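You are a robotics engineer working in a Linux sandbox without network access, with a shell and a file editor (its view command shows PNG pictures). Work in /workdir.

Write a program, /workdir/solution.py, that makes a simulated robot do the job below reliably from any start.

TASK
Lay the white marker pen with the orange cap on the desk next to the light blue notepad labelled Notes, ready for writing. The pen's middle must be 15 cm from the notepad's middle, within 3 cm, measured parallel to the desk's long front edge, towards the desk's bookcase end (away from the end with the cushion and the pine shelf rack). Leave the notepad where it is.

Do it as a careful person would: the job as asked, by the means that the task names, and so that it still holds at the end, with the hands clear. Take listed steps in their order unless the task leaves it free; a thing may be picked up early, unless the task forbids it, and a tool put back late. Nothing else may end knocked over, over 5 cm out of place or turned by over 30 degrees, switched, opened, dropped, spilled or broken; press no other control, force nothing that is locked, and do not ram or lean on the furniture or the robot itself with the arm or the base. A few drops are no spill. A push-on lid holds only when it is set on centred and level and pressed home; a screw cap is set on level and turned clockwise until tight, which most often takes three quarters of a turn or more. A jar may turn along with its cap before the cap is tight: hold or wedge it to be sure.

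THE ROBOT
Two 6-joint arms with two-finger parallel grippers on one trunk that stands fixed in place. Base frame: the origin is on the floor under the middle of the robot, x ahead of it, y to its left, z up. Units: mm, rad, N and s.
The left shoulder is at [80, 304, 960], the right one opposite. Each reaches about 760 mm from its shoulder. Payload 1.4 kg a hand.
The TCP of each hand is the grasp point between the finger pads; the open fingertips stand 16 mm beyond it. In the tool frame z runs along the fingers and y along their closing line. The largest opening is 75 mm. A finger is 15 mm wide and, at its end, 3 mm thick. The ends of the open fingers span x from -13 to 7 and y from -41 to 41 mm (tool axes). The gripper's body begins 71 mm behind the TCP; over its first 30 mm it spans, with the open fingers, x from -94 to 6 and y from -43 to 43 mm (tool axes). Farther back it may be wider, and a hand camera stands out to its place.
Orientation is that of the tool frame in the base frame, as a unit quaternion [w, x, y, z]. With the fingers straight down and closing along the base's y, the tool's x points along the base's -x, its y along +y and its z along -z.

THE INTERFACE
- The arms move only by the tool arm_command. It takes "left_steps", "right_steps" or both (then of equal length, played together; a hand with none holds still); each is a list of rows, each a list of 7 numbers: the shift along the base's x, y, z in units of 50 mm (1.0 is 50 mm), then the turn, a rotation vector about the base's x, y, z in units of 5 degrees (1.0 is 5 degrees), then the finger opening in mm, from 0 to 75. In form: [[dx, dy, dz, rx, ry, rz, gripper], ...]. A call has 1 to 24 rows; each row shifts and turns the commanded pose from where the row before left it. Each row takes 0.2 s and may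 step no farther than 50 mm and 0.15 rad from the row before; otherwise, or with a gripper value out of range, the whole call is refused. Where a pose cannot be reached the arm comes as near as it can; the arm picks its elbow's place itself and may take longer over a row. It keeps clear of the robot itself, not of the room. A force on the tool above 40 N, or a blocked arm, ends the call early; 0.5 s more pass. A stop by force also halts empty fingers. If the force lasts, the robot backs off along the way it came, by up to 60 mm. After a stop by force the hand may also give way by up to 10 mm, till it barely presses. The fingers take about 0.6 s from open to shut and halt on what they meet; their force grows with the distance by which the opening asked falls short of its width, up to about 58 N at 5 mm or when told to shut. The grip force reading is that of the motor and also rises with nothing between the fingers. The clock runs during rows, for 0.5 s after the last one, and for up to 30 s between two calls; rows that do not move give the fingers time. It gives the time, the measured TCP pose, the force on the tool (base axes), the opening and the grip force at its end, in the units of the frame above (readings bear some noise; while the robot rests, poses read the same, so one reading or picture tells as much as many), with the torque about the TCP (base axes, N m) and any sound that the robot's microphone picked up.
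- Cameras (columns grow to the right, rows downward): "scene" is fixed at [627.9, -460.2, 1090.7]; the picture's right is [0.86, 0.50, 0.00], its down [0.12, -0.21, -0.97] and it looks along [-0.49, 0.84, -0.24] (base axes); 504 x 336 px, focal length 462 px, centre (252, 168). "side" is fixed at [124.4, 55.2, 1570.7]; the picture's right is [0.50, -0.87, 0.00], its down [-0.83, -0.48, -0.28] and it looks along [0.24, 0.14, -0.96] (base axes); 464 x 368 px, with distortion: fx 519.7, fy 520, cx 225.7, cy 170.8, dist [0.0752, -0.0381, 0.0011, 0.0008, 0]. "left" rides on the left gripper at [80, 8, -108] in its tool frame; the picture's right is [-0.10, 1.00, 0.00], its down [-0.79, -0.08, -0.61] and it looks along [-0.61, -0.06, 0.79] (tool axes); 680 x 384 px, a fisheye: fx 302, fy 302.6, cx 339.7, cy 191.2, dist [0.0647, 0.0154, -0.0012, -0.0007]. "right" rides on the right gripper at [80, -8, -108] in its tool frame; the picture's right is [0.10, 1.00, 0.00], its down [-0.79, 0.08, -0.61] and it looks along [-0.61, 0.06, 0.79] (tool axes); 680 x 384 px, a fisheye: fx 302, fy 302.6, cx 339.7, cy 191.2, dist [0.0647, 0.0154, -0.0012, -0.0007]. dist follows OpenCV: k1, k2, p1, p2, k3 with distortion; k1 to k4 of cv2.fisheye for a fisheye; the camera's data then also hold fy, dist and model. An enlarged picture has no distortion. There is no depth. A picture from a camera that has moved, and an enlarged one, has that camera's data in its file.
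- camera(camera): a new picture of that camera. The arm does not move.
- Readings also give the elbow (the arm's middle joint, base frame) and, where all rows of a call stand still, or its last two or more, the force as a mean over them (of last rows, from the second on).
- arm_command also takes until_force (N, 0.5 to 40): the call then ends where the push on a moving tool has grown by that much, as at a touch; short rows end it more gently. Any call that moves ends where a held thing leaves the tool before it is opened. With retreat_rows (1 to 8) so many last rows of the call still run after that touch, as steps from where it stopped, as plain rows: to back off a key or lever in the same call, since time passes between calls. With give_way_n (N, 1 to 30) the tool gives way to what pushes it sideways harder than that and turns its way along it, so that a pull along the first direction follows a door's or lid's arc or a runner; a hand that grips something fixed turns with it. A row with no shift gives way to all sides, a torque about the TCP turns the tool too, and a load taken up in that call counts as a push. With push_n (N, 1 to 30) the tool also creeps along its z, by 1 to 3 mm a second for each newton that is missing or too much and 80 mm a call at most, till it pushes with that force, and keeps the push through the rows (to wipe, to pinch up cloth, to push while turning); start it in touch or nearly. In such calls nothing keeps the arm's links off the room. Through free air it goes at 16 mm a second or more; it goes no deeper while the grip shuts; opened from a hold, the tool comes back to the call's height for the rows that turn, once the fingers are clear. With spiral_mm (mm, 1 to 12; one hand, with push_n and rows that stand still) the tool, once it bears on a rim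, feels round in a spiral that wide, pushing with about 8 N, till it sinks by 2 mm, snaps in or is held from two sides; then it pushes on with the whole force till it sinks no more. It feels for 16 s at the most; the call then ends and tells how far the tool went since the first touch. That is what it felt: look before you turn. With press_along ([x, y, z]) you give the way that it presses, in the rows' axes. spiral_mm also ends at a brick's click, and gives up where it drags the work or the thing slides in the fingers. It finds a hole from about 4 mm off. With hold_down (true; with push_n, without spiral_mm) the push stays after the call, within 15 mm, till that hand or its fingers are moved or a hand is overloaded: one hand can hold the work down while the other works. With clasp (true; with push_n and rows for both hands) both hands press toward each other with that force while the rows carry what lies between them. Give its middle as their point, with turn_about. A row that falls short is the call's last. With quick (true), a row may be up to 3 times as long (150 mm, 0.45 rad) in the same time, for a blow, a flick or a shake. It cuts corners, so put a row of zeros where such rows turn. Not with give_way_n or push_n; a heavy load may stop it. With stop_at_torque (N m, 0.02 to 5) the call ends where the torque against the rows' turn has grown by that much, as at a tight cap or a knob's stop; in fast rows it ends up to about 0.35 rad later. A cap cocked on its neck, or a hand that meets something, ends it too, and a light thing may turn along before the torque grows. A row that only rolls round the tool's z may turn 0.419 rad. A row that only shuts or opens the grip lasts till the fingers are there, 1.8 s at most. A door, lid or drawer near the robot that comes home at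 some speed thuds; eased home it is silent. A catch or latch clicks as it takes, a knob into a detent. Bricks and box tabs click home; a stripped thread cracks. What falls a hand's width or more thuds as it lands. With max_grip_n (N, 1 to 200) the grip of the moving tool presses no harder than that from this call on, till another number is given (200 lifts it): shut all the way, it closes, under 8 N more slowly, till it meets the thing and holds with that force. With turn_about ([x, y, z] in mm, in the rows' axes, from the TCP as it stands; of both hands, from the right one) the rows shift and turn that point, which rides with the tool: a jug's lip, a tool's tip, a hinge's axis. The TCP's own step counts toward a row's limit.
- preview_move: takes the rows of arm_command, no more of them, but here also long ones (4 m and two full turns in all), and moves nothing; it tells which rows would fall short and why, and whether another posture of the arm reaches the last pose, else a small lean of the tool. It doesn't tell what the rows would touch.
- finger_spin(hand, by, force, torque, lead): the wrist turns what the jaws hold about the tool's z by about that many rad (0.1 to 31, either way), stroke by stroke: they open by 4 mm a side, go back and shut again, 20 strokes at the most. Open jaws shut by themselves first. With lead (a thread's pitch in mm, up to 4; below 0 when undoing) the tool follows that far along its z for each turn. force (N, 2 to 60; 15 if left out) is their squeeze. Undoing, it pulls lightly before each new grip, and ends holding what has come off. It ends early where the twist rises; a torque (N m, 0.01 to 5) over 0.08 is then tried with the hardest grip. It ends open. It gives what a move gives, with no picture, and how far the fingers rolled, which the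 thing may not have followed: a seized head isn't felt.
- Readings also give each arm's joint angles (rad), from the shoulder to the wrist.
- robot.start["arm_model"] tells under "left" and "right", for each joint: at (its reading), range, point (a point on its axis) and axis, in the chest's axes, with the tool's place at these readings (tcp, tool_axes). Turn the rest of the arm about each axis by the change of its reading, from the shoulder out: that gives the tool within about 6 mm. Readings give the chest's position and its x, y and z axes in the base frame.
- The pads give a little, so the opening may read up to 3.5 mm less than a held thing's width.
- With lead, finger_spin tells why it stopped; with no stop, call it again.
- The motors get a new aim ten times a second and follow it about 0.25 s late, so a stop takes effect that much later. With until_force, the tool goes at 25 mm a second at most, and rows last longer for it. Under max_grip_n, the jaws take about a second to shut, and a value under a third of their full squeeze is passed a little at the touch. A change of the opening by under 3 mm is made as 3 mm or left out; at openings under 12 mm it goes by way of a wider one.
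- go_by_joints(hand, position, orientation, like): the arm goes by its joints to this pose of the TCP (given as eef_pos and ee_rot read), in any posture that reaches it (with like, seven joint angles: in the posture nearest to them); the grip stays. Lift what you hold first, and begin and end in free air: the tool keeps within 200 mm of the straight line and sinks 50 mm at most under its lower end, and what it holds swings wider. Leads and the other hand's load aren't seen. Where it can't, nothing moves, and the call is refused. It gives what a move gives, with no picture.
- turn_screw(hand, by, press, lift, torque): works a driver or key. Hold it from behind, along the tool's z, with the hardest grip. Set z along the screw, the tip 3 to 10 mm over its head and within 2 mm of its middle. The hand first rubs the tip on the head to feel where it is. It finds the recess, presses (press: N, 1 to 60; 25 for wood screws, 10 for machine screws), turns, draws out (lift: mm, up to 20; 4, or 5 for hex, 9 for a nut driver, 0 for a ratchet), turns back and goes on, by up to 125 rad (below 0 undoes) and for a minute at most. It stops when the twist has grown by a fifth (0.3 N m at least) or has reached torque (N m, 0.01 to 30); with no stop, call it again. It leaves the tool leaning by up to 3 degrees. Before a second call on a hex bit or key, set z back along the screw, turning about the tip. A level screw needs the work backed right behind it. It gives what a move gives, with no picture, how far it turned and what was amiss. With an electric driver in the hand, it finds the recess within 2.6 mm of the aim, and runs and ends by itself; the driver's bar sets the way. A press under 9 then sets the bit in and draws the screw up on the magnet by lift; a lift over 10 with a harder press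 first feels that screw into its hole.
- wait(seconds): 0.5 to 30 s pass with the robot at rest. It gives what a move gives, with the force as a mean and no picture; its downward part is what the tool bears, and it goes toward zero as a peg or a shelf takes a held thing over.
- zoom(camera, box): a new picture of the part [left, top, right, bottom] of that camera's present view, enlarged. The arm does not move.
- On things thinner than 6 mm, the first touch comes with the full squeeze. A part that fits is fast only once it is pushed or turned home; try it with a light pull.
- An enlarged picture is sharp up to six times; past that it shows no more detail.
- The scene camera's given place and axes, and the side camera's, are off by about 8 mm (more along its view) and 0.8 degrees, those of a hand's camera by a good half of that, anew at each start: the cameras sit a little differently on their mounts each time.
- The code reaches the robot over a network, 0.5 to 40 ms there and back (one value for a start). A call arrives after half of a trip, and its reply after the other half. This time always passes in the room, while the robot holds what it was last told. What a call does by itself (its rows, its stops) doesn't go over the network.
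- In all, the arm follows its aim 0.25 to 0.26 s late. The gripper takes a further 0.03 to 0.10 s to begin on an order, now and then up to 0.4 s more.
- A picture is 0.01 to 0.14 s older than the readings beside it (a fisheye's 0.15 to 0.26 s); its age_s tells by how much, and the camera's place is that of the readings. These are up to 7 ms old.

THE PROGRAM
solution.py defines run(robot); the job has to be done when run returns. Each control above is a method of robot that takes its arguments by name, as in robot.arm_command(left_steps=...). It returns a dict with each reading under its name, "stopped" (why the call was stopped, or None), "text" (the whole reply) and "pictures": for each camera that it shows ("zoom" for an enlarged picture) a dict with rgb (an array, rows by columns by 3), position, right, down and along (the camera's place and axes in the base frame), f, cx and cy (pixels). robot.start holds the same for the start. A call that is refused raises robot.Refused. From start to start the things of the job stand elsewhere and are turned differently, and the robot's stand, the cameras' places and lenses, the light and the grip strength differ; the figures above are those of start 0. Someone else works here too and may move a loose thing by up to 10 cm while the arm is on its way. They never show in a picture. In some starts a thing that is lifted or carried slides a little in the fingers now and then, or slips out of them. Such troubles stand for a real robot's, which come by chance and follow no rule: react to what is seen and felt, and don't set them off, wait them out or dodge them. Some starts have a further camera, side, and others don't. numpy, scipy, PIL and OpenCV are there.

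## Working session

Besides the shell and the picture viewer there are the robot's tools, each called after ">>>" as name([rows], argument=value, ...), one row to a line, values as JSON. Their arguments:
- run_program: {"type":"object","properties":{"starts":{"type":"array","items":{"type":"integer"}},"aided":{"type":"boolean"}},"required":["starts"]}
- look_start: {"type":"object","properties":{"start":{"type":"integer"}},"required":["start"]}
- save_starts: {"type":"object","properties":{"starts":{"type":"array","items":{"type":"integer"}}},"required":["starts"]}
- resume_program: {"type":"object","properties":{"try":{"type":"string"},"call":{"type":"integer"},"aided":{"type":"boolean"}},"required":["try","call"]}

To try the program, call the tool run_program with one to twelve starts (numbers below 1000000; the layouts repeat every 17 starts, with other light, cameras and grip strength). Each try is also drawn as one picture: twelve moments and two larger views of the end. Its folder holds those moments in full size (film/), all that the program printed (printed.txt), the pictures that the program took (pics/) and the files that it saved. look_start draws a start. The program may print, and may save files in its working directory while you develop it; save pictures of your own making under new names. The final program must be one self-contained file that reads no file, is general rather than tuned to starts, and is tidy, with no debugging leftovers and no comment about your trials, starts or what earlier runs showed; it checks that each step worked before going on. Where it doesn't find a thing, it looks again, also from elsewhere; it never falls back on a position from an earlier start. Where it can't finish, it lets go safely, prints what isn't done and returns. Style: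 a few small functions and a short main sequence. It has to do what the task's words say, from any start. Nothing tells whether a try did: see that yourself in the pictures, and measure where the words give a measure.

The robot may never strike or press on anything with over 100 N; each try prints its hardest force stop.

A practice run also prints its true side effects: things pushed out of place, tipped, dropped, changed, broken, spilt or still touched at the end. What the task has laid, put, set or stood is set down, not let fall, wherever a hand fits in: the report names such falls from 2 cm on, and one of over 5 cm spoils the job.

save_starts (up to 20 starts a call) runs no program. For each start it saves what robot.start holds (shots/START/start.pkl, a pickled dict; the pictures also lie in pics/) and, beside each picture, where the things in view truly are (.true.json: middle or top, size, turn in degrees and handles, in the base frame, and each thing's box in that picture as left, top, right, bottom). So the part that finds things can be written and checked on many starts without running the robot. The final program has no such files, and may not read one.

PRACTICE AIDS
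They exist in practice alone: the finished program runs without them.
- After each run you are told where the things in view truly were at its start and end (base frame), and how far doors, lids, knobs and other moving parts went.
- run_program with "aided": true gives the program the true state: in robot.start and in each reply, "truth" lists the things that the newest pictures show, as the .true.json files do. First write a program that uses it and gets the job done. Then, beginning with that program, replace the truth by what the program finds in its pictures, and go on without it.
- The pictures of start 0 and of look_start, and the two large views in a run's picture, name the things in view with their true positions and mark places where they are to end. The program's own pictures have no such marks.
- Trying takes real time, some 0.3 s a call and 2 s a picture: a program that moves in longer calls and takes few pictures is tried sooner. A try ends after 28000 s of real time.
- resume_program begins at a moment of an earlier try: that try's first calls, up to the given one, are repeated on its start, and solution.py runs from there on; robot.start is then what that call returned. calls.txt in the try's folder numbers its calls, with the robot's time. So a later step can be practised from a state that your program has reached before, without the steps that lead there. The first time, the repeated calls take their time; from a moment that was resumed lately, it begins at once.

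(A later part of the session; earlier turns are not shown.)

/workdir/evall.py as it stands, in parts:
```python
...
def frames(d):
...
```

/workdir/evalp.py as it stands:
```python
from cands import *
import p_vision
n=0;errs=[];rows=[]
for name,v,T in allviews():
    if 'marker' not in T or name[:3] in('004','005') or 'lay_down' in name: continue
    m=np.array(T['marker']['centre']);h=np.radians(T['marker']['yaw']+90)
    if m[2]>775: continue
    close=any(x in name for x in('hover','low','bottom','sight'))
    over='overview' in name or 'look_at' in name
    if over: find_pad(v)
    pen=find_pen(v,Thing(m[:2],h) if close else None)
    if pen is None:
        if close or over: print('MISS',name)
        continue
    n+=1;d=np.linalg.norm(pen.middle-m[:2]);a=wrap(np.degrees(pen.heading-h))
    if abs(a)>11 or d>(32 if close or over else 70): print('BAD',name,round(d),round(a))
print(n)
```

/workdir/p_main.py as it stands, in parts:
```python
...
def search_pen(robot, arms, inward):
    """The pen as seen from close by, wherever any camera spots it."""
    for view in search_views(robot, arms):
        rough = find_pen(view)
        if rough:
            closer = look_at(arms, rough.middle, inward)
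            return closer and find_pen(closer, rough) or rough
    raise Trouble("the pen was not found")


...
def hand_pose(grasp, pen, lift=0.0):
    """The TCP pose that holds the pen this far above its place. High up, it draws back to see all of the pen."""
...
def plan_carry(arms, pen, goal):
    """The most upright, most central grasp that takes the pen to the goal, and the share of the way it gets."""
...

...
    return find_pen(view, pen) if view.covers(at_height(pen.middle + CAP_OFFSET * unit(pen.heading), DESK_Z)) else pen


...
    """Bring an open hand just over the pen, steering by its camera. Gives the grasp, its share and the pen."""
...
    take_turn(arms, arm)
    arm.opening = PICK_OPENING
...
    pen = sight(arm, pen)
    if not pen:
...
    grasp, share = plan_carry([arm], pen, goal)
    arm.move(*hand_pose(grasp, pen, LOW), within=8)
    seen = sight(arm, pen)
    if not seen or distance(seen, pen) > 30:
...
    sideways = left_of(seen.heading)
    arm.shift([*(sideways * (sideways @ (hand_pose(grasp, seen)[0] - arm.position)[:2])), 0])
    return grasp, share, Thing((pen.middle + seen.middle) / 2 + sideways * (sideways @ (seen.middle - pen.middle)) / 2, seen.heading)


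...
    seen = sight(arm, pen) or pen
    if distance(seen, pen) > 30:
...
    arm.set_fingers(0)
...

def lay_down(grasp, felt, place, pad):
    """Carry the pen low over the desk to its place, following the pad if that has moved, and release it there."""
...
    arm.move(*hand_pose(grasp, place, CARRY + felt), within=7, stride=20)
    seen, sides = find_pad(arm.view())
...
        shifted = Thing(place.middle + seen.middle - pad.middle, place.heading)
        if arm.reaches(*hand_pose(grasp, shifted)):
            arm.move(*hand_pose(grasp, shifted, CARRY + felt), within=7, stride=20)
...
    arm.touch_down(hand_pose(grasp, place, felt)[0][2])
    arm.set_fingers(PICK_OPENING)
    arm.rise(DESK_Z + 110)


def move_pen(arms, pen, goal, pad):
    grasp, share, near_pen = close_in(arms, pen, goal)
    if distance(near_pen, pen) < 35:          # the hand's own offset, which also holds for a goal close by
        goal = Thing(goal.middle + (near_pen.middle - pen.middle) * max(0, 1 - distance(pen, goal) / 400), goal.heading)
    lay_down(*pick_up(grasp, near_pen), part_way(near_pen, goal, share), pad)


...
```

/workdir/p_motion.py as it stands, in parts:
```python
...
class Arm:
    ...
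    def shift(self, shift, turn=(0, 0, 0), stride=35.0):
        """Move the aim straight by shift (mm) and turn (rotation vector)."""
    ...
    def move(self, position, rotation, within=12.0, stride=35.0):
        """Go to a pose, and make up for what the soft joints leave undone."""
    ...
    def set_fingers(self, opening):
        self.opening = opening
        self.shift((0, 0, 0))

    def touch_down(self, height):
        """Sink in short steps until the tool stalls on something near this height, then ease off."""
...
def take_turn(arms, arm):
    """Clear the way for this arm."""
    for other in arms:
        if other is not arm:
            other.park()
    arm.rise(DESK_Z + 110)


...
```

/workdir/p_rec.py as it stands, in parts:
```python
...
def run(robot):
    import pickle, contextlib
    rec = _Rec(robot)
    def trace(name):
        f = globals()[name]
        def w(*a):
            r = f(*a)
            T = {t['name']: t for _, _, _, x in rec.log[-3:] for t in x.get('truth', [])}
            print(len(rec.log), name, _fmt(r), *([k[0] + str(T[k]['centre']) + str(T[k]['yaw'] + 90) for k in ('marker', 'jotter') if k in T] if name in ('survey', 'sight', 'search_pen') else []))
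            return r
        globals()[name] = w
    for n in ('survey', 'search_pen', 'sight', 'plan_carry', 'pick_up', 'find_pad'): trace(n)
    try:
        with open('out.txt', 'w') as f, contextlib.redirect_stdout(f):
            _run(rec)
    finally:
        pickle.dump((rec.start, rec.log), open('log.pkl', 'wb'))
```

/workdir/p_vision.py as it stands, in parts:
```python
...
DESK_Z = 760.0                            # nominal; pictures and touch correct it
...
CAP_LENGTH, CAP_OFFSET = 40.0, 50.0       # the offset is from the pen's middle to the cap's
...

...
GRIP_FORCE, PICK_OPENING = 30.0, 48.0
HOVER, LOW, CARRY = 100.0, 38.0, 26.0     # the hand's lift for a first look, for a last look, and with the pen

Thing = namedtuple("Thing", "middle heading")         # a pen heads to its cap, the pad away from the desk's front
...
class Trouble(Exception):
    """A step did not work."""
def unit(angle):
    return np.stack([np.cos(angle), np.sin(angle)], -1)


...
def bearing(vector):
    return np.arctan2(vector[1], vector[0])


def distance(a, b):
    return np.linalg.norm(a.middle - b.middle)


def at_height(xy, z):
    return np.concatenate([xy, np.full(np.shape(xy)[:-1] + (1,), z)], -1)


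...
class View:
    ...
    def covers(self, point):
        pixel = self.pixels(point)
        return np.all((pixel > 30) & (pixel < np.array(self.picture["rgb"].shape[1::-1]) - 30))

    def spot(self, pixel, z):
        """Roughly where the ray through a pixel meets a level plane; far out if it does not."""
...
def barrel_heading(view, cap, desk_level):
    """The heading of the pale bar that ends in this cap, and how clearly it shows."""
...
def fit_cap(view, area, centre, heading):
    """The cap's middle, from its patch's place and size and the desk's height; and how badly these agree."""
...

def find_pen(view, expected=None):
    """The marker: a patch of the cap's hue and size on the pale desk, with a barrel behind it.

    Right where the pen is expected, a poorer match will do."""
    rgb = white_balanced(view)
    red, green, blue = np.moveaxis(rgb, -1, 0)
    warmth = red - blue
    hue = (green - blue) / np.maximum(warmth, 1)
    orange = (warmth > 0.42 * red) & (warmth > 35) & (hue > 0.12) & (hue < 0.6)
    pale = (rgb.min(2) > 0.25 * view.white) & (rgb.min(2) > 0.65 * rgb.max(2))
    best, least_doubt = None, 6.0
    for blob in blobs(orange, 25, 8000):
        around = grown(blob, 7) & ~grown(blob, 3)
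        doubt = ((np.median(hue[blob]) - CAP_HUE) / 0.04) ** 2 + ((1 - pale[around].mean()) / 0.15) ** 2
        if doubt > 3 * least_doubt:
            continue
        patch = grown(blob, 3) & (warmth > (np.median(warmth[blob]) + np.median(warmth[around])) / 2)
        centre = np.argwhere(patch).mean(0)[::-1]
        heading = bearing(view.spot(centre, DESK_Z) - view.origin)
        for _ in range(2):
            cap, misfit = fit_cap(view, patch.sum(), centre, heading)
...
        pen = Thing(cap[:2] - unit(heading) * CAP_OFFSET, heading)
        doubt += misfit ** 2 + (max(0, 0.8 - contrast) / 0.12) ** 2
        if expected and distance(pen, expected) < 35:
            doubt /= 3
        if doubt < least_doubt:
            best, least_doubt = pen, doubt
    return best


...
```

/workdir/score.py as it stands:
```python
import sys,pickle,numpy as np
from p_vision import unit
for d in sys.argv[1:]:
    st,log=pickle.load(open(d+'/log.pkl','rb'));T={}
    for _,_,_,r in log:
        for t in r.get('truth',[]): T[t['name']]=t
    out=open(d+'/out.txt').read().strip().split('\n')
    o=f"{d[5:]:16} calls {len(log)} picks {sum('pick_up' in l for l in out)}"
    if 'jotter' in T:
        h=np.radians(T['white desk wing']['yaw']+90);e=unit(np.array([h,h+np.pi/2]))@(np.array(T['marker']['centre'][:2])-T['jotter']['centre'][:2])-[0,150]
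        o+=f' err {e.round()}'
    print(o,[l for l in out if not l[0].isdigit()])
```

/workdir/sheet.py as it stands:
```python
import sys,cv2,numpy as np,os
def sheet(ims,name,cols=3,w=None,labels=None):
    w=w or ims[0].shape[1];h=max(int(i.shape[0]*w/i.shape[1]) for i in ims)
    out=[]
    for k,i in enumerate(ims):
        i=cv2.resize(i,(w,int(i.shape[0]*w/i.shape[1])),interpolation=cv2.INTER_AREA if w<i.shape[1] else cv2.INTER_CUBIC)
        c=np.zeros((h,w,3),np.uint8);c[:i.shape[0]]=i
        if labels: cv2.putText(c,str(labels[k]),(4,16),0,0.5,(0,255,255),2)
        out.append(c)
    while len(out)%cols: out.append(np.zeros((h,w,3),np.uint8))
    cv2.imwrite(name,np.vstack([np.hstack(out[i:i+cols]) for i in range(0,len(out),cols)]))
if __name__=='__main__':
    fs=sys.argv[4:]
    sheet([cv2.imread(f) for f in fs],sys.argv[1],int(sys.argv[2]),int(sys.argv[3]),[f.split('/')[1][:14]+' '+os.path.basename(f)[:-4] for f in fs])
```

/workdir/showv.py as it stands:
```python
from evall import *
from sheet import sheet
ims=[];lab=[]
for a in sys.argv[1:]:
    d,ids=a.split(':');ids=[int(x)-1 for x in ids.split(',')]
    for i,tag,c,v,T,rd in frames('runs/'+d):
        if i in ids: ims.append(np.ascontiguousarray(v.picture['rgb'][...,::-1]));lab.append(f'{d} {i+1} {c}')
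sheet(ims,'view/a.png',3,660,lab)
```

```bash
cd /workdir && python - <<'E'
s=open('p_vision.py').read()
s=s.replace('''def find_pen(view, expected=None):
    """The marker: a patch of the cap's hue and size on the pale desk, with a barrel behind it.

    Right where the pen is expected, a poorer match will do."""''','''def find_pen(view, known=None):
    """The marker: a patch of the cap's hue and size on the pale desk, with a barrel behind it.

    A pen known from a moment ago keeps its heading, and at its old place a poorer match will do."""''')
a=s.index('        heading = bearing(view.spot(centre');b=s.index('        if doubt < least_doubt:')
s=s[:a]+'''        heading = known.heading if known else bearing(view.spot(centre, DESK_Z) - view.origin)
        cap, misfit = fit_cap(view, patch.sum(), centre, heading)
        if not known:
            for _ in range(2):
                heading, contrast = barrel_heading(view, cap, np.median(rgb.min(2)[around]))
                cap, misfit = fit_cap(view, patch.sum(), centre, heading)
            doubt += (max(0, 0.8 - contrast) / 0.15) ** 2
        pen = Thing(cap[:2] - unit(heading) * CAP_OFFSET, heading)
        doubt = (doubt + misfit ** 2) / (3 if known and distance(pen, known) < SAME_PLACE else 1)
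'''+s[b:]
s=s.replace("ATTEMPTS = 7\n","ATTEMPTS = 7\nSAME_PLACE = 40.0                         # two looks at a thing that has not moved agree within this\n")
open('p_vision.py','w').write(s)

m=open('p_main.py').read()
m=m.replace("return closer and find_pen(closer, rough) or rough","return closer and find_pen(closer) or rough")
a=m.index('def sight(');b=m.index('def lay_down')
m=m[:a]+'''def sight(arm, pen):
    """The pen as the hand's camera shows it now; unchanged if its cap lies outside the picture."""
    view = arm.view()
    cap = at_height(pen.middle + CAP_OFFSET * unit(pen.heading), DESK_Z)
    return find_pen(view, pen) if view.covers(cap) else pen


def close_in(arms, pen, goal):
    """Bring an open hand just over the pen, steering by its camera. Gives the plan and the pen as last seen."""
    grasp, _ = plan_carry(arms, pen, goal)
    arm = grasp.arm
    take_turn(arms, arm)
    arm.opening = PICK_OPENING
    arm.move(*hand_pose(grasp, pen, HOVER))
    from_above = find_pen(arm.view())
    if not from_above or distance(from_above, pen) > 150:
        raise Trouble("the pen was not under the hand")
    grasp, share = plan_carry([arm], from_above, goal)
    arm.move(*hand_pose(grasp, from_above, LOW), within=8)
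    pen = sight(arm, from_above)
    if not pen or distance(pen, from_above) > SAME_PLACE:
        raise Trouble("the pen was no longer in its place")
    arm.shift((hand_pose(grasp, pen)[0] - arm.position) * [1, 1, 0])
    return grasp, share, pen


def pick_up(grasp, pen):
    """Sink round the pen, grip it and lift it a little. Gives the grasp as it came out and the desk's felt offset."""
    arm, height = grasp.arm, hand_pose(grasp, pen)[0][2]
    arm.touch_down(height)
    if distance(sight(arm, pen) or pen, pen) > SAME_PLACE:
        raise Trouble("the pen was no longer between the fingers")
    back = (pen.middle - arm.hold_point[:2]) @ unit(pen.heading) * np.sign(np.cos(grasp.turn))
    felt = arm.position[2] - height
    arm.set_fingers(0)
    if not arm.holds_pen:
        raise Trouble("the fingers did not get the pen")
    arm.move(arm.position + [0, 0, CARRY], arm.aim[1], within=14, stride=10)
    if not arm.holds_pen:
        raise Trouble("the pen slipped out")
    return grasp._replace(turn=0, back=back), felt


'''+m[b:]
m=m.replace("if sides >= 3 and 40 < distance(seen, pad) < 130:","if sides >= 3 and SAME_PLACE < distance(seen, pad) < 150:")
m=m.replace("if distance(near_pen, pen) < 35: ","if distance(near_pen, pen) < 50: ")
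open('p_main.py','w').write(m)
r=open('p_rec.py').read()
r=r.replace("'pick_up', 'find_pad')","'pick_up', 'find_pad', 'find_pen')")
open('p_rec.py','w').write(r)
E
sed -i "s/close=any(x in name for x in('hover','low','bottom','sight'))/close=any(x in name for x in('hover','low','bottom','sight','close_in'));kn=any(x in name for x in('low','bottom','sight'))/; s/Thing(m\[:2\],h) if close else None/Thing(m[:2],h) if kn else None/" evalp.py; python evalp.py; cat p_vision.py p_motion.py p_main.py p_rec.py > solution.py
# development build without the fixed cameras and start-pose pictures, to exercise the sweep
cat > p_nofix.py <<'E'
_run2 = run
def run(robot):
    robot.start["pictures"] = {}
    _run2(robot)
E
cat p_nofix.py >> solution.py
```

```text
BAD 6 scene 72 8
BAD 9 side 19 -20
BAD 25 scene 71 0
BAD 006_start10 6 park 18 14
MISS 006_start10 17 low
BAD 006_start10 52 overview 8 12
BAD 006_start8 6 park 71 6
MISS 008_start2 5 survey>look_at>view
MISS 008_start2 11 survey>look_at>view
MISS 008_start8 94 survey>look_at>view
BAD 008_start9 1 ough_pads>search_views 19 -20
BAD 009_start15 5 survey>look_at>view 34 -2
BAD 009_start15 11 en>close_in>sight>view 91 0
BAD 009_start15 15 survey>look_at>view 33 -6
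MISS 009_start15 29 pen>pick_up>sight>view
228
```

>>> run_program(starts=[21,25,27,32], aided=true)

```text
start 21: the program ran to its end; ended at 120 s after 105 calls; force stops 0; side effects: none; picture: runs/010_start21/film.png
truly, at the start (base frame, mm): marker middle [423.0, 127.0, 768.0], turned -45.0 degrees; white desk wing top [742.0, 35.0, 760.0], turned -45.0 degrees; blunt pencil middle [359.0, 356.0, 764.0], turned 46.0 degrees; blunt pencil middle [373.0, 370.0, 764.0], turned 45.0 degrees; blunt pencil middle [344.0, 342.0, 764.0], turned 46.0 degrees; adder clear key middle [477.0, 427.0, 795.0], slid to -0.0 (shut 0.0, open 3.0); pencil sharpener middle [467.0, 594.0, 822.0], turned -45.0 degrees; adder one key middle [498.0, 449.0, 801.0], slid to -0.0 (shut 0.0, open 3.0); adder zero key middle [498.0, 406.0, 795.0], slid to -0.0 (shut 0.0, open 3.0); shavings drawer middle [451.0, 578.0, 784.0], slid to 0.0 (shut 0.0, open 56.0); adder four key middle [519.0, 470.0, 807.0], slid to -0.0 (shut 0.0, open 3.0); adder two key middle [519.0, 427.0, 801.0], slid to -0.0 (shut 0.0, open 3.0); adder equals key middle [519.0, 385.0, 795.0], slid to -0.0 (shut 0.0, open 3.0); adder seven key middle [541.0, 491.0, 813.0], slid to -0.0 (shut 0.0, open 3.0); adder five key middle [541.0, 449.0, 807.0], slid to -0.0 (shut 0.0, open 3.0); adder three key middle [541.0, 406.0, 801.0], slid to -0.0 (shut 0.0, open 3.0)
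truly, at the end (base frame, mm): marker middle [652.0, -193.0, 768.0], turned -47.0 degrees; white desk wing top [742.0, 35.0, 760.0], turned -45.0 degrees; blunt pencil middle [344.0, 342.0, 764.0], turned 46.0 degrees; blunt pencil middle [359.0, 356.0, 764.0], turned 46.0 degrees; blunt pencil middle [373.0, 370.0, 764.0], turned 45.0 degrees; adder clear key middle [477.0, 427.0, 795.0], slid to -0.0 (shut 0.0, open 3.0); adder zero key middle [498.0, 406.0, 795.0], slid to -0.0 (shut 0.0, open 3.0); adder equals key middle [519.0, 385.0, 795.0], slid to -0.0 (shut 0.0, open 3.0); adder one key middle [498.0, 449.0, 801.0], slid to -0.0 (shut 0.0, open 3.0); adder two key middle [519.0, 427.0, 801.0], slid to -0.0 (shut 0.0, open 3.0); adder plus key middle [541.0, 364.0, 795.0], slid to -0.0 (shut 0.0, open 3.0); adder three key middle [541.0, 406.0, 801.0], slid to -0.0 (shut 0.0, open 3.0); adder four key middle [519.0, 470.0, 807.0], slid to -0.0 (shut 0.0, open 3.0); adder five key middle [541.0, 449.0, 807.0], slid to -0.0 (shut 0.0, open 3.0); adder minus key middle [562.0, 385.0, 801.0], slid to -0.0 (shut 0.0, open 3.0); adder six key middle [562.0, 427.0, 807.0], slid to -0.0 (shut 0.0, open 3.0)
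truly, parts that move: adder clear key slides from 0 (shut) to 3 (open) mm: -0 at the start, -0 to -0 on the way, -0 at the end; adder one key slides from 0 (shut) to 3 (open) mm: -0 at the start, -0 to -0 on the way, -0 at the end; adder zero key slides from 0 (shut) to 3 (open) mm: -0 at the start, -0 to -0 on the way, -0 at the end; shavings drawer slides from 0 (shut) to 56 (open) mm: 0 at the start, 0 to 0 on the way, 0 at the end; adder four key slides from 0 (shut) to 3 (open) mm: -0 at the start, -0 to -0 on the way, -0 at the end; adder two key slides from 0 (shut) to 3 (open) mm: -0 at the start, -0 to -0 on the way, -0 at the end; adder equals key slides from 0 (shut) to 3 (open) mm: -0 at the start, -0 to -0 on the way, -0 at the end; adder seven key slides from 0 (shut) to 3 (open) mm: -0 at the start, -0 to -0 on the way, -0 at the end

start 25: the program ran to its end; ended at 73 s after 59 calls; force stops 0; side effects: none; picture: runs/010_start25/film.png
truly, at the start (base frame, mm): marker middle [335.0, 276.0, 768.0], turned -45.0 degrees; blunt pencil middle [380.0, 377.0, 764.0], turned 46.0 degrees; blunt pencil middle [394.0, 391.0, 764.0], turned 46.0 degrees; blunt pencil middle [408.0, 405.0, 764.0], turned 45.0 degrees; adder clear key middle [512.0, 463.0, 795.0], slid to -0.0 (shut 0.0, open 3.0); adder zero key middle [533.0, 442.0, 795.0], slid to -0.0 (shut 0.0, open 3.0); adder equals key middle [555.0, 420.0, 795.0], slid to -0.0 (shut 0.0, open 3.0); adder one key middle [533.0, 484.0, 801.0], slid to -0.0 (shut 0.0, open 3.0); adder plus key middle [576.0, 399.0, 795.0], slid to -0.0 (shut 0.0, open 3.0); adder two key middle [555.0, 463.0, 801.0], slid to -0.0 (shut 0.0, open 3.0); adder three key middle [576.0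, 442.0, 801.0], slid to -0.0 (shut 0.0, open 3.0); adder four key middle [555.0, 505.0, 807.0], slid to -0.0 (shut 0.0, open 3.0); adder minus key middle [597.0, 420.0, 801.0], slid to -0.0 (shut 0.0, open 3.0); adder five key middle [576.0, 484.0, 807.0], slid to -0.0 (shut 0.0, open 3.0); adder six key middle [597.0, 463.0, 807.0], slid to -0.0 (shut 0.0, open 3.0); letter scale switch middle [628.0, 321.0, 793.0], slid to 0.0 (shut 0.0, open 14.0)
truly, at the end (base frame, mm): marker middle [559.0, 136.0, 768.0], turned -44.0 degrees; white desk wing top [778.0, 71.0, 760.0], turned -45.0 degrees; blunt pencil middle [380.0, 377.0, 764.0], turned 46.0 degrees; blunt pencil middle [394.0, 391.0, 764.0], turned 46.0 degrees; blunt pencil middle [408.0, 405.0, 764.0], turned 45.0 degrees; adder clear key middle [512.0, 463.0, 795.0], slid to -0.0 (shut 0.0, open 3.0); adder zero key middle [533.0, 442.0, 795.0], slid to -0.0 (shut 0.0, open 3.0); adder equals key middle [555.0, 420.0, 795.0], slid to -0.0 (shut 0.0, open 3.0); adder one key middle [533.0, 484.0, 801.0], slid to -0.0 (shut 0.0, open 3.0); adder two key middle [555.0, 463.0, 801.0], slid to -0.0 (shut 0.0, open 3.0); adder plus key middle [576.0, 399.0, 795.0], slid to -0.0 (shut 0.0, open 3.0); adder three key middle [576.0, 442.0, 801.0], slid to -0.0 (shut 0.0, open 3.0); adder four key middle [555.0, 505.0, 807.0], slid to -0.0 (shut 0.0, open 3.0); adder minus key middle [597.0, 420.0, 801.0], slid to -0.0 (shut 0.0, open 3.0); adder five key middle [576.0, 484.0, 807.0], slid to -0.0 (shut 0.0, open 3.0); adder six key middle [597.0, 463.0, 807.0], slid to -0.0 (shut 0.0, open 3.0)
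truly, parts that move: adder clear key slides from 0 (shut) to 3 (open) mm: -0 at the start, -0 to -0 on the way, -0 at the end; adder zero key slides from 0 (shut) to 3 (open) mm: -0 at the start, -0 to -0 on the way, -0 at the end; adder equals key slides from 0 (shut) to 3 (open) mm: -0 at the start, -0 to -0 on the way, -0 at the end; adder one key slides from 0 (shut) to 3 (open) mm: -0 at the start, -0 to -0 on the way, -0 at the end; adder plus key slides from 0 (shut) to 3 (open) mm: -0 at the start, -0 to -0 on the way, -0 at the end; adder two key slides from 0 (shut) to 3 (open) mm: -0 at the start, -0 to -0 on the way, -0 at the end; adder three key slides from 0 (shut) to 3 (open) mm: -0 at the start, -0 to -0 on the way, -0 at the end; adder four key slides from 0 (shut) to 3 (open) mm: -0 at the start, -0 to -0 on the way, -0 at the end

start 27: the program ran to its end; ended at 68 s after 71 calls; force stops 0; side effects: none; picture: runs/010_start27/film.png
truly, at the start (base frame, mm): marker middle [410.0, 66.0, 768.0], turned -90.0 degrees; white desk wing top [650.0, 0.0, 760.0], turned -90.0 degrees; jotter middle [522.0, -238.0, 764.0], turned -90.0 degrees; desk stamp drawer middle [541.0, 266.0, 650.0], slid to 0.0 (shut 0.0, open 360.0); desk card drawer middle [541.0, -386.0, 650.0], slid to 0.0 (shut 0.0, open 360.0); tare key middle [723.0, 165.0, 789.0], slid to -0.0 (shut 0.0, open 3.0); letter scale switch middle [721.0, 283.0, 793.0], slid to 0.0 (shut 0.0, open 14.0); blunt pencil middle [585.0, 498.0, 764.0], turned 1.0 degrees; blunt pencil middle [605.0, 498.0, 764.0], turned 1.0 degrees; blunt pencil middle [625.0, 498.0, 764.0], turned 0.0 degrees
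truly, at the end (base frame, mm): marker middle [527.0, -84.0, 768.0], turned -90.0 degrees; white desk wing top [650.0, 0.0, 760.0], turned -90.0 degrees; jotter middle [522.0, -238.0, 764.0], turned -90.0 degrees; blunt pencil middle [585.0, 498.0, 764.0], turned 1.0 degrees; blunt pencil middle [605.0, 498.0, 764.0], turned 1.0 degrees; desk stamp drawer middle [541.0, 266.0, 650.0], slid to 0.0 (shut 0.0, open 360.0); desk card drawer middle [541.0, -386.0, 650.0], slid to 0.0 (shut 0.0, open 360.0); blunt pencil middle [625.0, 498.0, 764.0], turned 0.0 degrees; ink pad middle [630.0, -518.0, 767.0], turned -90.0 degrees
truly, parts that move: desk stamp drawer slides from 0 (shut) to 360 (open) mm: 0 at the start, 0 to 0 on the way, 0 at the end; desk card drawer slides from 0 (shut) to 360 (open) mm: 0 at the start, 0 to 0 on the way, 0 at the end; tare key slides from 0 (shut) to 3 (open) mm: -0 at the start, -0 to -0 on the way, -0 at the end; letter scale switch slides from 0 (shut) to 14 (open) mm: 0 at the start, 0 to 0 on the way, 0 at the end; seal embosser lever turns from 0 (shut) to 20 (open) degrees: -0 at the start, -0 to -0 on the way, -0 at the end; hole punch lever turns from 0 (shut) to 20 (open) degrees: -0 at the start, -0 to -0 on the way, -0 at the end; adder plus key slides from 0 (shut) to 3 (open) mm: -0 at the start, -0 to -0 on the way, -0 at the end; desk stapler lever turns from 0 (shut) to 7 (open) degrees: -0 at the start, -0 to -0 on the way, -0 at the end

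start 32: the program ran to its end; ended at 58 s after 53 calls; force stops 0; side effects: none; picture: runs/010_start32/film.png
truly, at the start (base frame, mm): marker middle [621.0, -38.0, 768.0], turned -45.0 degrees; white desk wing top [742.0, 35.0, 760.0], turned -45.0 degrees; jotter middle [695.0, -267.0, 764.0], turned -45.0 degrees; blunt pencil middle [344.0, 342.0, 764.0], turned 46.0 degrees; blunt pencil middle [359.0, 356.0, 764.0], turned 46.0 degrees; blunt pencil middle [373.0, 370.0, 764.0], turned 45.0 degrees; desk stamp drawer middle [477.0, 146.0, 650.0], slid to 0.0 (shut 0.0, open 360.0)
truly, at the end (base frame, mm): marker middle [598.0, -151.0, 768.0], turned -42.0 degrees; white desk wing top [742.0, 35.0, 760.0], turned -45.0 degrees; blunt pencil middle [344.0, 342.0, 764.0], turned 46.0 degrees; blunt pencil middle [359.0, 356.0, 764.0], turned 46.0 degrees; blunt pencil middle [373.0, 370.0, 764.0], turned 45.0 degrees; adder clear key middle [477.0, 427.0, 795.0], slid to -0.0 (shut 0.0, open 3.0); adder zero key middle [498.0, 406.0, 795.0], slid to -0.0 (shut 0.0, open 3.0); adder one key middle [498.0, 449.0, 801.0], slid to -0.0 (shut 0.0, open 3.0); adder equals key middle [519.0, 385.0, 795.0], slid to -0.0 (shut 0.0, open 3.0); adder two key middle [519.0, 427.0, 801.0], slid to -0.0 (shut 0.0, open 3.0); adder plus key middle [541.0, 364.0, 795.0], slid to -0.0 (shut 0.0, open 3.0); adder three key middle [541.0, 406.0, 801.0], slid to -0.0 (shut 0.0, open 3.0); adder four key middle [519.0, 470.0, 807.0], slid to -0.0 (shut 0.0, open 3.0); adder five key middle [541.0, 449.0, 807.0], slid to -0.0 (shut 0.0, open 3.0); adder minus key middle [562.0, 385.0, 801.0], slid to -0.0 (shut 0.0, open 3.0); adder six key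 middle [562.0, 427.0, 807.0], slid to -0.0 (shut 0.0, open 3.0)
truly, parts that move: desk stamp drawer slides from 0 (shut) to 360 (open) mm: 0 at the start, 0 to 0 on the way, 0 at the end; adder clear key slides from 0 (shut) to 3 (open) mm: -0 at the start, -0 to -0 on the way, -0 at the end; adder zero key slides from 0 (shut) to 3 (open) mm: -0 at the start, -0 to -0 on the way, -0 at the end; adder one key slides from 0 (shut) to 3 (open) mm: -0 at the start, -0 to -0 on the way, -0 at the end; adder equals key slides from 0 (shut) to 3 (open) mm: -0 at the start, -0 to -0 on the way, -0 at the end; adder two key slides from 0 (shut) to 3 (open) mm: -0 at the start, -0 to -0 on the way, -0 at the end; adder plus key slides from 0 (shut) to 3 (open) mm: -0 at the start, -0 to -0 on the way, -0 at the end; adder three key slides from 0 (shut) to 3 (open) mm: -0 at the start, -0 to -0 on the way, -0 at the end
```

```bash
cd /workdir && python score.py runs/010*; for s in 21 27; do echo "== $s"; cut -c1-100 runs/010_start$s/out.txt; done; echo; head -12 runs/010_start25/out.txt; head -8 runs/010_start32/out.txt
```

```text
010_start21      calls 105 picks 1 err [ 1. -8.] ['The pen lies beside the notepad.']
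010_start25      calls 59 picks 1 err [5. 2.] ['Looking again: the pen was no longer in its place.', 'The pen lies beside the notepad.']
010_start27      calls 71 picks 2 err [5. 4.] ['The pen lies beside the notepad.']
010_start32      calls 53 picks 1 err [13.  1.] ['The pen lies beside the notepad.']
== 21
4 find_pad None 0
8 find_pad None 0
12 find_pad None 0
16 find_pad (698,-246,129) 2
20 find_pad None 0
23 find_pad (777,-277,47) 2
26 find_pad (783,-285,47) 3
29 find_pad (771,-288,47) 4
29 find_pen None
32 find_pad (771,-279,47) 2
32 survey (771,-288,46) None m[423.0, 127.0, 768.0]45.0 j[752.0, -294.0, 764.0]45.0
35 find_pen (429,140,50)
39 find_pen (442,110,40)
39 search_pen (442,110,40) m[423.0, 127.0, 768.0]45.0
39 plan_carry [right 0 30 35] 1.00
43 find_pen (433,152,48)
43 plan_carry [right 0 30 35] 1.00
46 find_pen (428,150,48)
46 sight (428,150,48) m[423.0, 127.0, 768.0]45.0
53 find_pen (418,139,48)
53 sight (418,139,48) m[423.0, 127.0, 768.0]45.0
56 pick_up [right 0 30 31] 10.24
59 find_pad (775,-274,45) 2
73 find_pad None 0
76 find_pad None 0
79 find_pad None 0
83 find_pad None 0
87 find_pad None 0
91 find_pad (752,-368,40) 2
95 find_pad None 0
98 find_pad None 0
101 find_pad (784,-286,47) 3
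104 find_pad (773,-290,47) 4
104 find_pen (657,-185,38)
104 survey (773,-290,46) (657,-185,38) m[652.0, -193.0, 768.0]43.0 j[752.0, -294.0, 764.0]45.0
The pen lies beside the notepad.
== 27
4 find_pad (531,-221,4) 4
7 find_pad (529,-216,4) 4
7 find_pen (394,77,6)
7 survey (529,-216,4) (394,77,6) m[410.0, 66.0, 768.0]0.0 j[522.0, -238.0, 764.0]0.0
7 plan_carry [right 0 10 0] 1.00
10 find_pen (418,92,4)
10 plan_carry [right 0 15 0] 1.00
13 find_pen (410,84,4)
13 sight (410,84,4) m[410.0, 66.0, 768.0]0.0 j[522.0, -238.0, 764.0]0.0
20 find_pen (409,83,4)
20 sight (409,83,4) m[410.0, 66.0, 768.0]0.0 j[522.0, -238.0, 764.0]0.0
22 pick_up [right 0 15 -3] 9.24
25 find_pad (539,-228,183) 3
38 find_pad (530,-217,4) 4
38 find_pen (520,-49,4)
38 survey (530,-217,4) (520,-49,4) m[524.0, -70.0, 768.0]0.0 j[522.0, -238.0, 764.0]0.0
38 plan_carry [right 0 15 0] 1.00
41 find_pen (534,-52,4)
41 plan_carry [right 0 15 0] 1.00
44 find_pen (528,-59,4)
44 sight (528,-59,4) m[524.0, -70.0, 768.0]0.0 j[522.0, -238.0, 764.0]0.0
52 find_pen (524,-58,4)
52 sight (524,-58,4) m[524.0, -70.0, 768.0]0.0 j[522.0, -238.0, 764.0]0.0
54 pick_up [right 0 15 -2] 5.94
58 find_pad (537,-228,183) 3
70 find_pad (529,-216,4) 4
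70 find_pen (523,-62,4)
70 survey (529,-216,4) (523,-62,4) m[527.0, -84.0, 768.0]0.0 j[522.0, -238.0, 764.0]0.0
The pen lies beside the notepad.

4 find_pad (671,31,226) 3
8 find_pad (673,15,45) 4
8 find_pen None
12 find_pad (670,36,46) 3
12 find_pen (333,283,45)
12 survey (670,36,46) (333,283,45) m[335.0, 276.0, 768.0]45.0 j[663.0, 25.0, 764.0]45.0
12 plan_carry [left 0 20 0] 1.00
16 find_pen (349,280,45)
16 plan_carry [left 0 20 0] 1.00
19 find_pen (423,223,45)
19 sight (423,223,45) m[408.0, 218.0, 768.0]48.0
Looking again: the pen was no longer in its place.
4 find_pad None 0
8 find_pad None 0
12 find_pad None 0
16 find_pad (757,-263,46) 2
20 find_pad (727,-257,41) 3
20 find_pen (669,-28,53)
20 survey (727,-257,43) (669,-28,53) m[621.0, -38.0, 768.0]45.0 j[695.0, -267.0, 764.0]45.0
20 plan_carry [right 0 45 20] 1.00
```

```bash
cd /workdir && python showv.py 010_start21:4,8,12,16,73,76,79,104 010_start32:4,8,12,20
```

```text
(no output)
```

View /workdir/view/a.png

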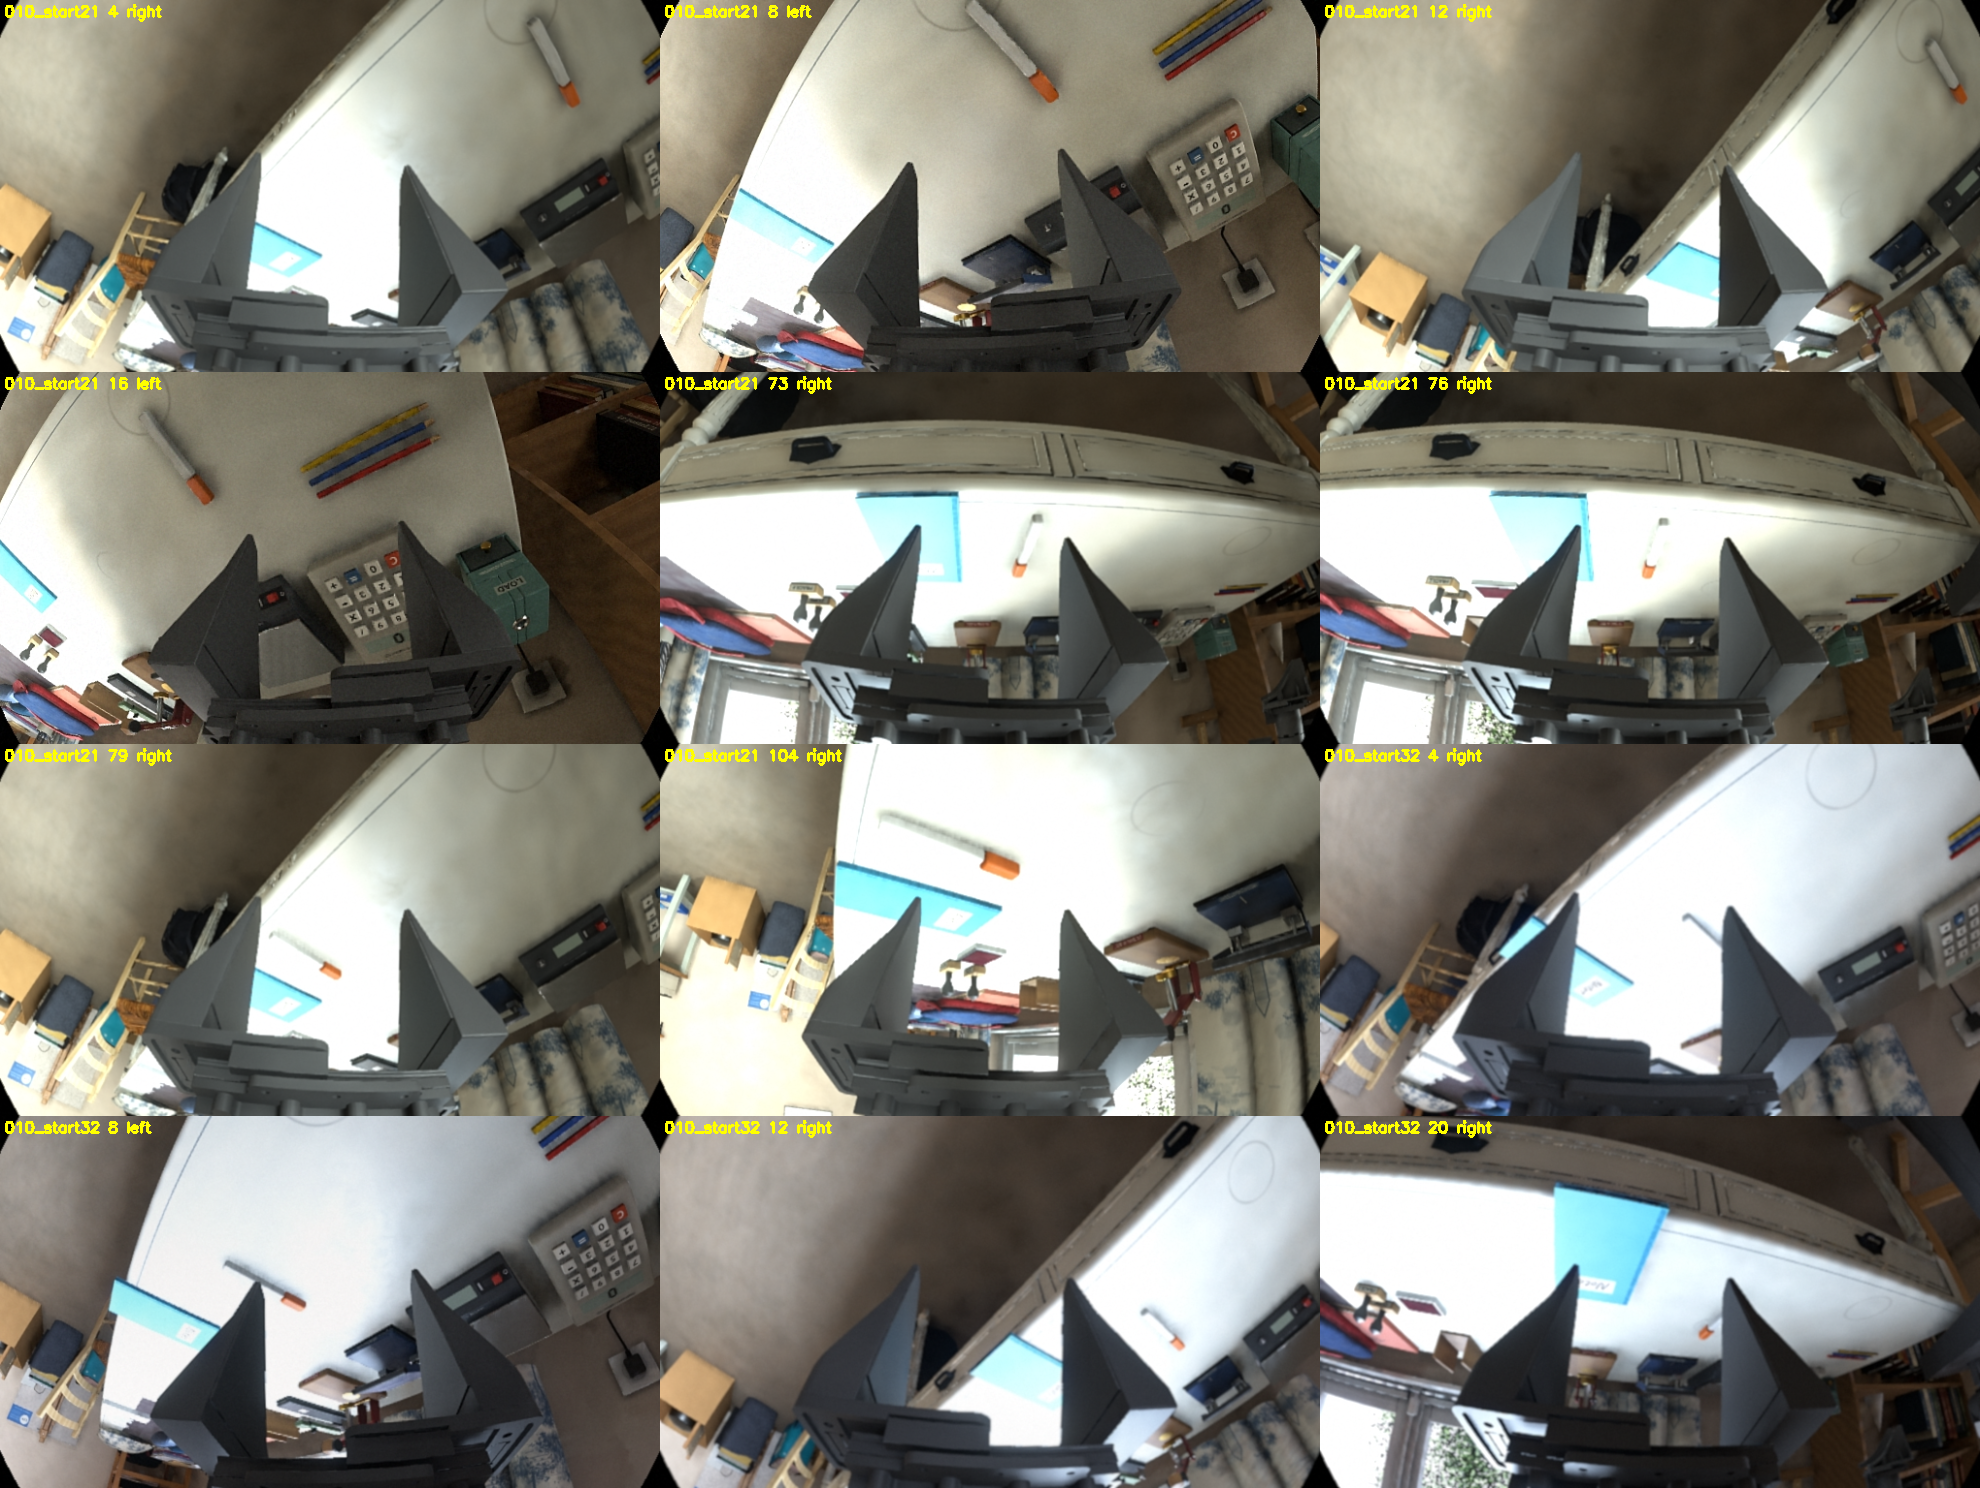

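```bash
cd /workdir && python - <<'E'
from evall import *
for d,ids in (('010_start21',(4,8,73,76,104)),('010_start32',(8,20)),('009_start15',(48,))):
    for i,tag,c,v,T,rd in frames('runs/'+d):
        if i+1 in ids:
            p=v.picture['rgb'].astype(int);r,g,b=np.moveaxis(p,-1,0);m=(b-r>35)&(b>230)&(g-r>30)
            print(d,i+1,v.white,m.sum(),np.percentile(p[m],[10,50,90],axis=0).tolist())
E
grep -n "def fit_pad" p_vision.py; sed -n '/^def fit_pad/,/^def barrel_heading/p' p_vision.py
```

```text
010_start21 4 246.0 2015 [[136.4, 204.4, 247.0], [173.0, 254.0, 255.0], [192.0, 255.0, 255.0]]
010_start21 8 220.0 2082 [[171.0, 249.0, 251.0], [203.0, 255.0, 255.0], [215.0, 255.0, 255.0]]
010_start21 73 254.0 5579 [[169.0, 248.0, 253.0], [197.0, 255.0, 255.0], [214.0, 255.0, 255.0]]
010_start21 76 254.0 3497 [[151.0, 246.0, 252.0], [205.0, 255.0, 255.0], [217.0, 255.0, 255.0]]
010_start21 104 255.0 5311 [[133.0, 240.0, 251.0], [154.0, 255.0, 255.0], [171.0, 255.0, 255.0]]
010_start32 8 239.0 2785 [[152.0, 235.0, 241.0], [171.0, 242.0, 244.0], [188.0, 245.0, 246.0]]
010_start32 20 254.0 9526 [[122.0, 226.0, 252.0], [145.0, 239.0, 255.0], [170.0, 252.0, 255.0]]
009_start15 48 188.0 34281 [[83.0, 188.0, 242.0], [198.0, 236.0, 255.0], [210.0, 248.0, 255.0]]
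124:def fit_pad(view, outline, start):
def fit_pad(view, outline, start):
    """Fit the pad's box to its outline, together with the camera's error in tilt and height."""
    rays = at_height(outline, DESK_Z + PAD_THICK) - view.origin

    def in_pad_axes(x, z):
        origin, turn = view.corrected(x[3:])
        d = turn.apply(rays)
        offset = origin[:2] + d[:, :2] * ((z - origin[2]) / d[:, 2:]) - x[:2]
        return offset @ unit(np.array([x[2], x[2] + np.pi / 2])).T

    def misfit(x):
        return np.min([(abs(in_pad_axes(x, z)) - PAD_HALF).max(1) for z in (DESK_Z, DESK_Z + PAD_THICK)], 0)

    fit = least_squares(lambda x: np.r_[0.6 * np.arcsinh(misfit(x) / 2), x[3:] / [0.05, 0.05, 7]],
                        [*start, 0, 0, 0], x_scale=[1, 1, 0.01, 0.01, 0.01, 1], max_nfev=40)
    close = abs(misfit(fit.x)) < 3
    local = in_pad_axes(fit.x, DESK_Z + PAD_THICK)[close]
    sides = sum(np.sum(sign * local[:, i] > PAD_HALF[i] - 4) * CELL > 30 for i in (0, 1) for sign in (-1, 1))
    return fit.cost, fit.x, sides if close.mean() > 0.8 else 0


def find_pad(view):
    """The notepad and how many of its sides show. With three or four the view is levelled by it."""
    plan = view.sample(GRID, DESK_Z + PAD_THICK)
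    red, green, blue = np.moveaxis(plan, -1, 0)
    light_blue = (blue - red > np.maximum(0.33 * blue, 22)) & (green - red > 0.5 * (blue - red)) & (blue > green - 5)
    for blob in blobs(opened(light_blue, 2), 4000 / CELL ** 2, 45000 / CELL ** 2):
        level = np.median(blue[blob])
        if level < 0.55 * view.white:
            continue
        robot_grey = (plan.max(2) < 0.45 * level) & (blue - red < 22) & (red - blue < 18)
        hidden = grown(opened(robot_grey, 3), 5)
        contour = max(cv2.findContours(blob.astype(np.uint8), cv2.RETR_EXTERNAL, cv2.CHAIN_APPROX_NONE)[0], key=len)
        rim = cv2.polylines(np.zeros(blob.shape, np.uint8), [cv2.convexHull(contour)], True, 1, 6) > 0
        cols, rows = contour[:, 0].T
        outline = GRID[rows, cols][(rim & ~hidden)[rows, cols]]
        middle, _, degrees = cv2.minAreaRect(GRID[rows, cols].astype(np.float32))
        if len(outline) < 60:
            continue
        _, x, sides = min((fit_pad(view, outline, [*middle, np.radians(degrees + a)]) for a in (0, 90)),
                          key=lambda fit: fit[0])
        if sides >= 3:
            view.level(x[3:])
        if sides:
            return Thing(x[:2], x[2]), sides
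    return None, 0


def barrel_heading(view, cap, desk_level):
```

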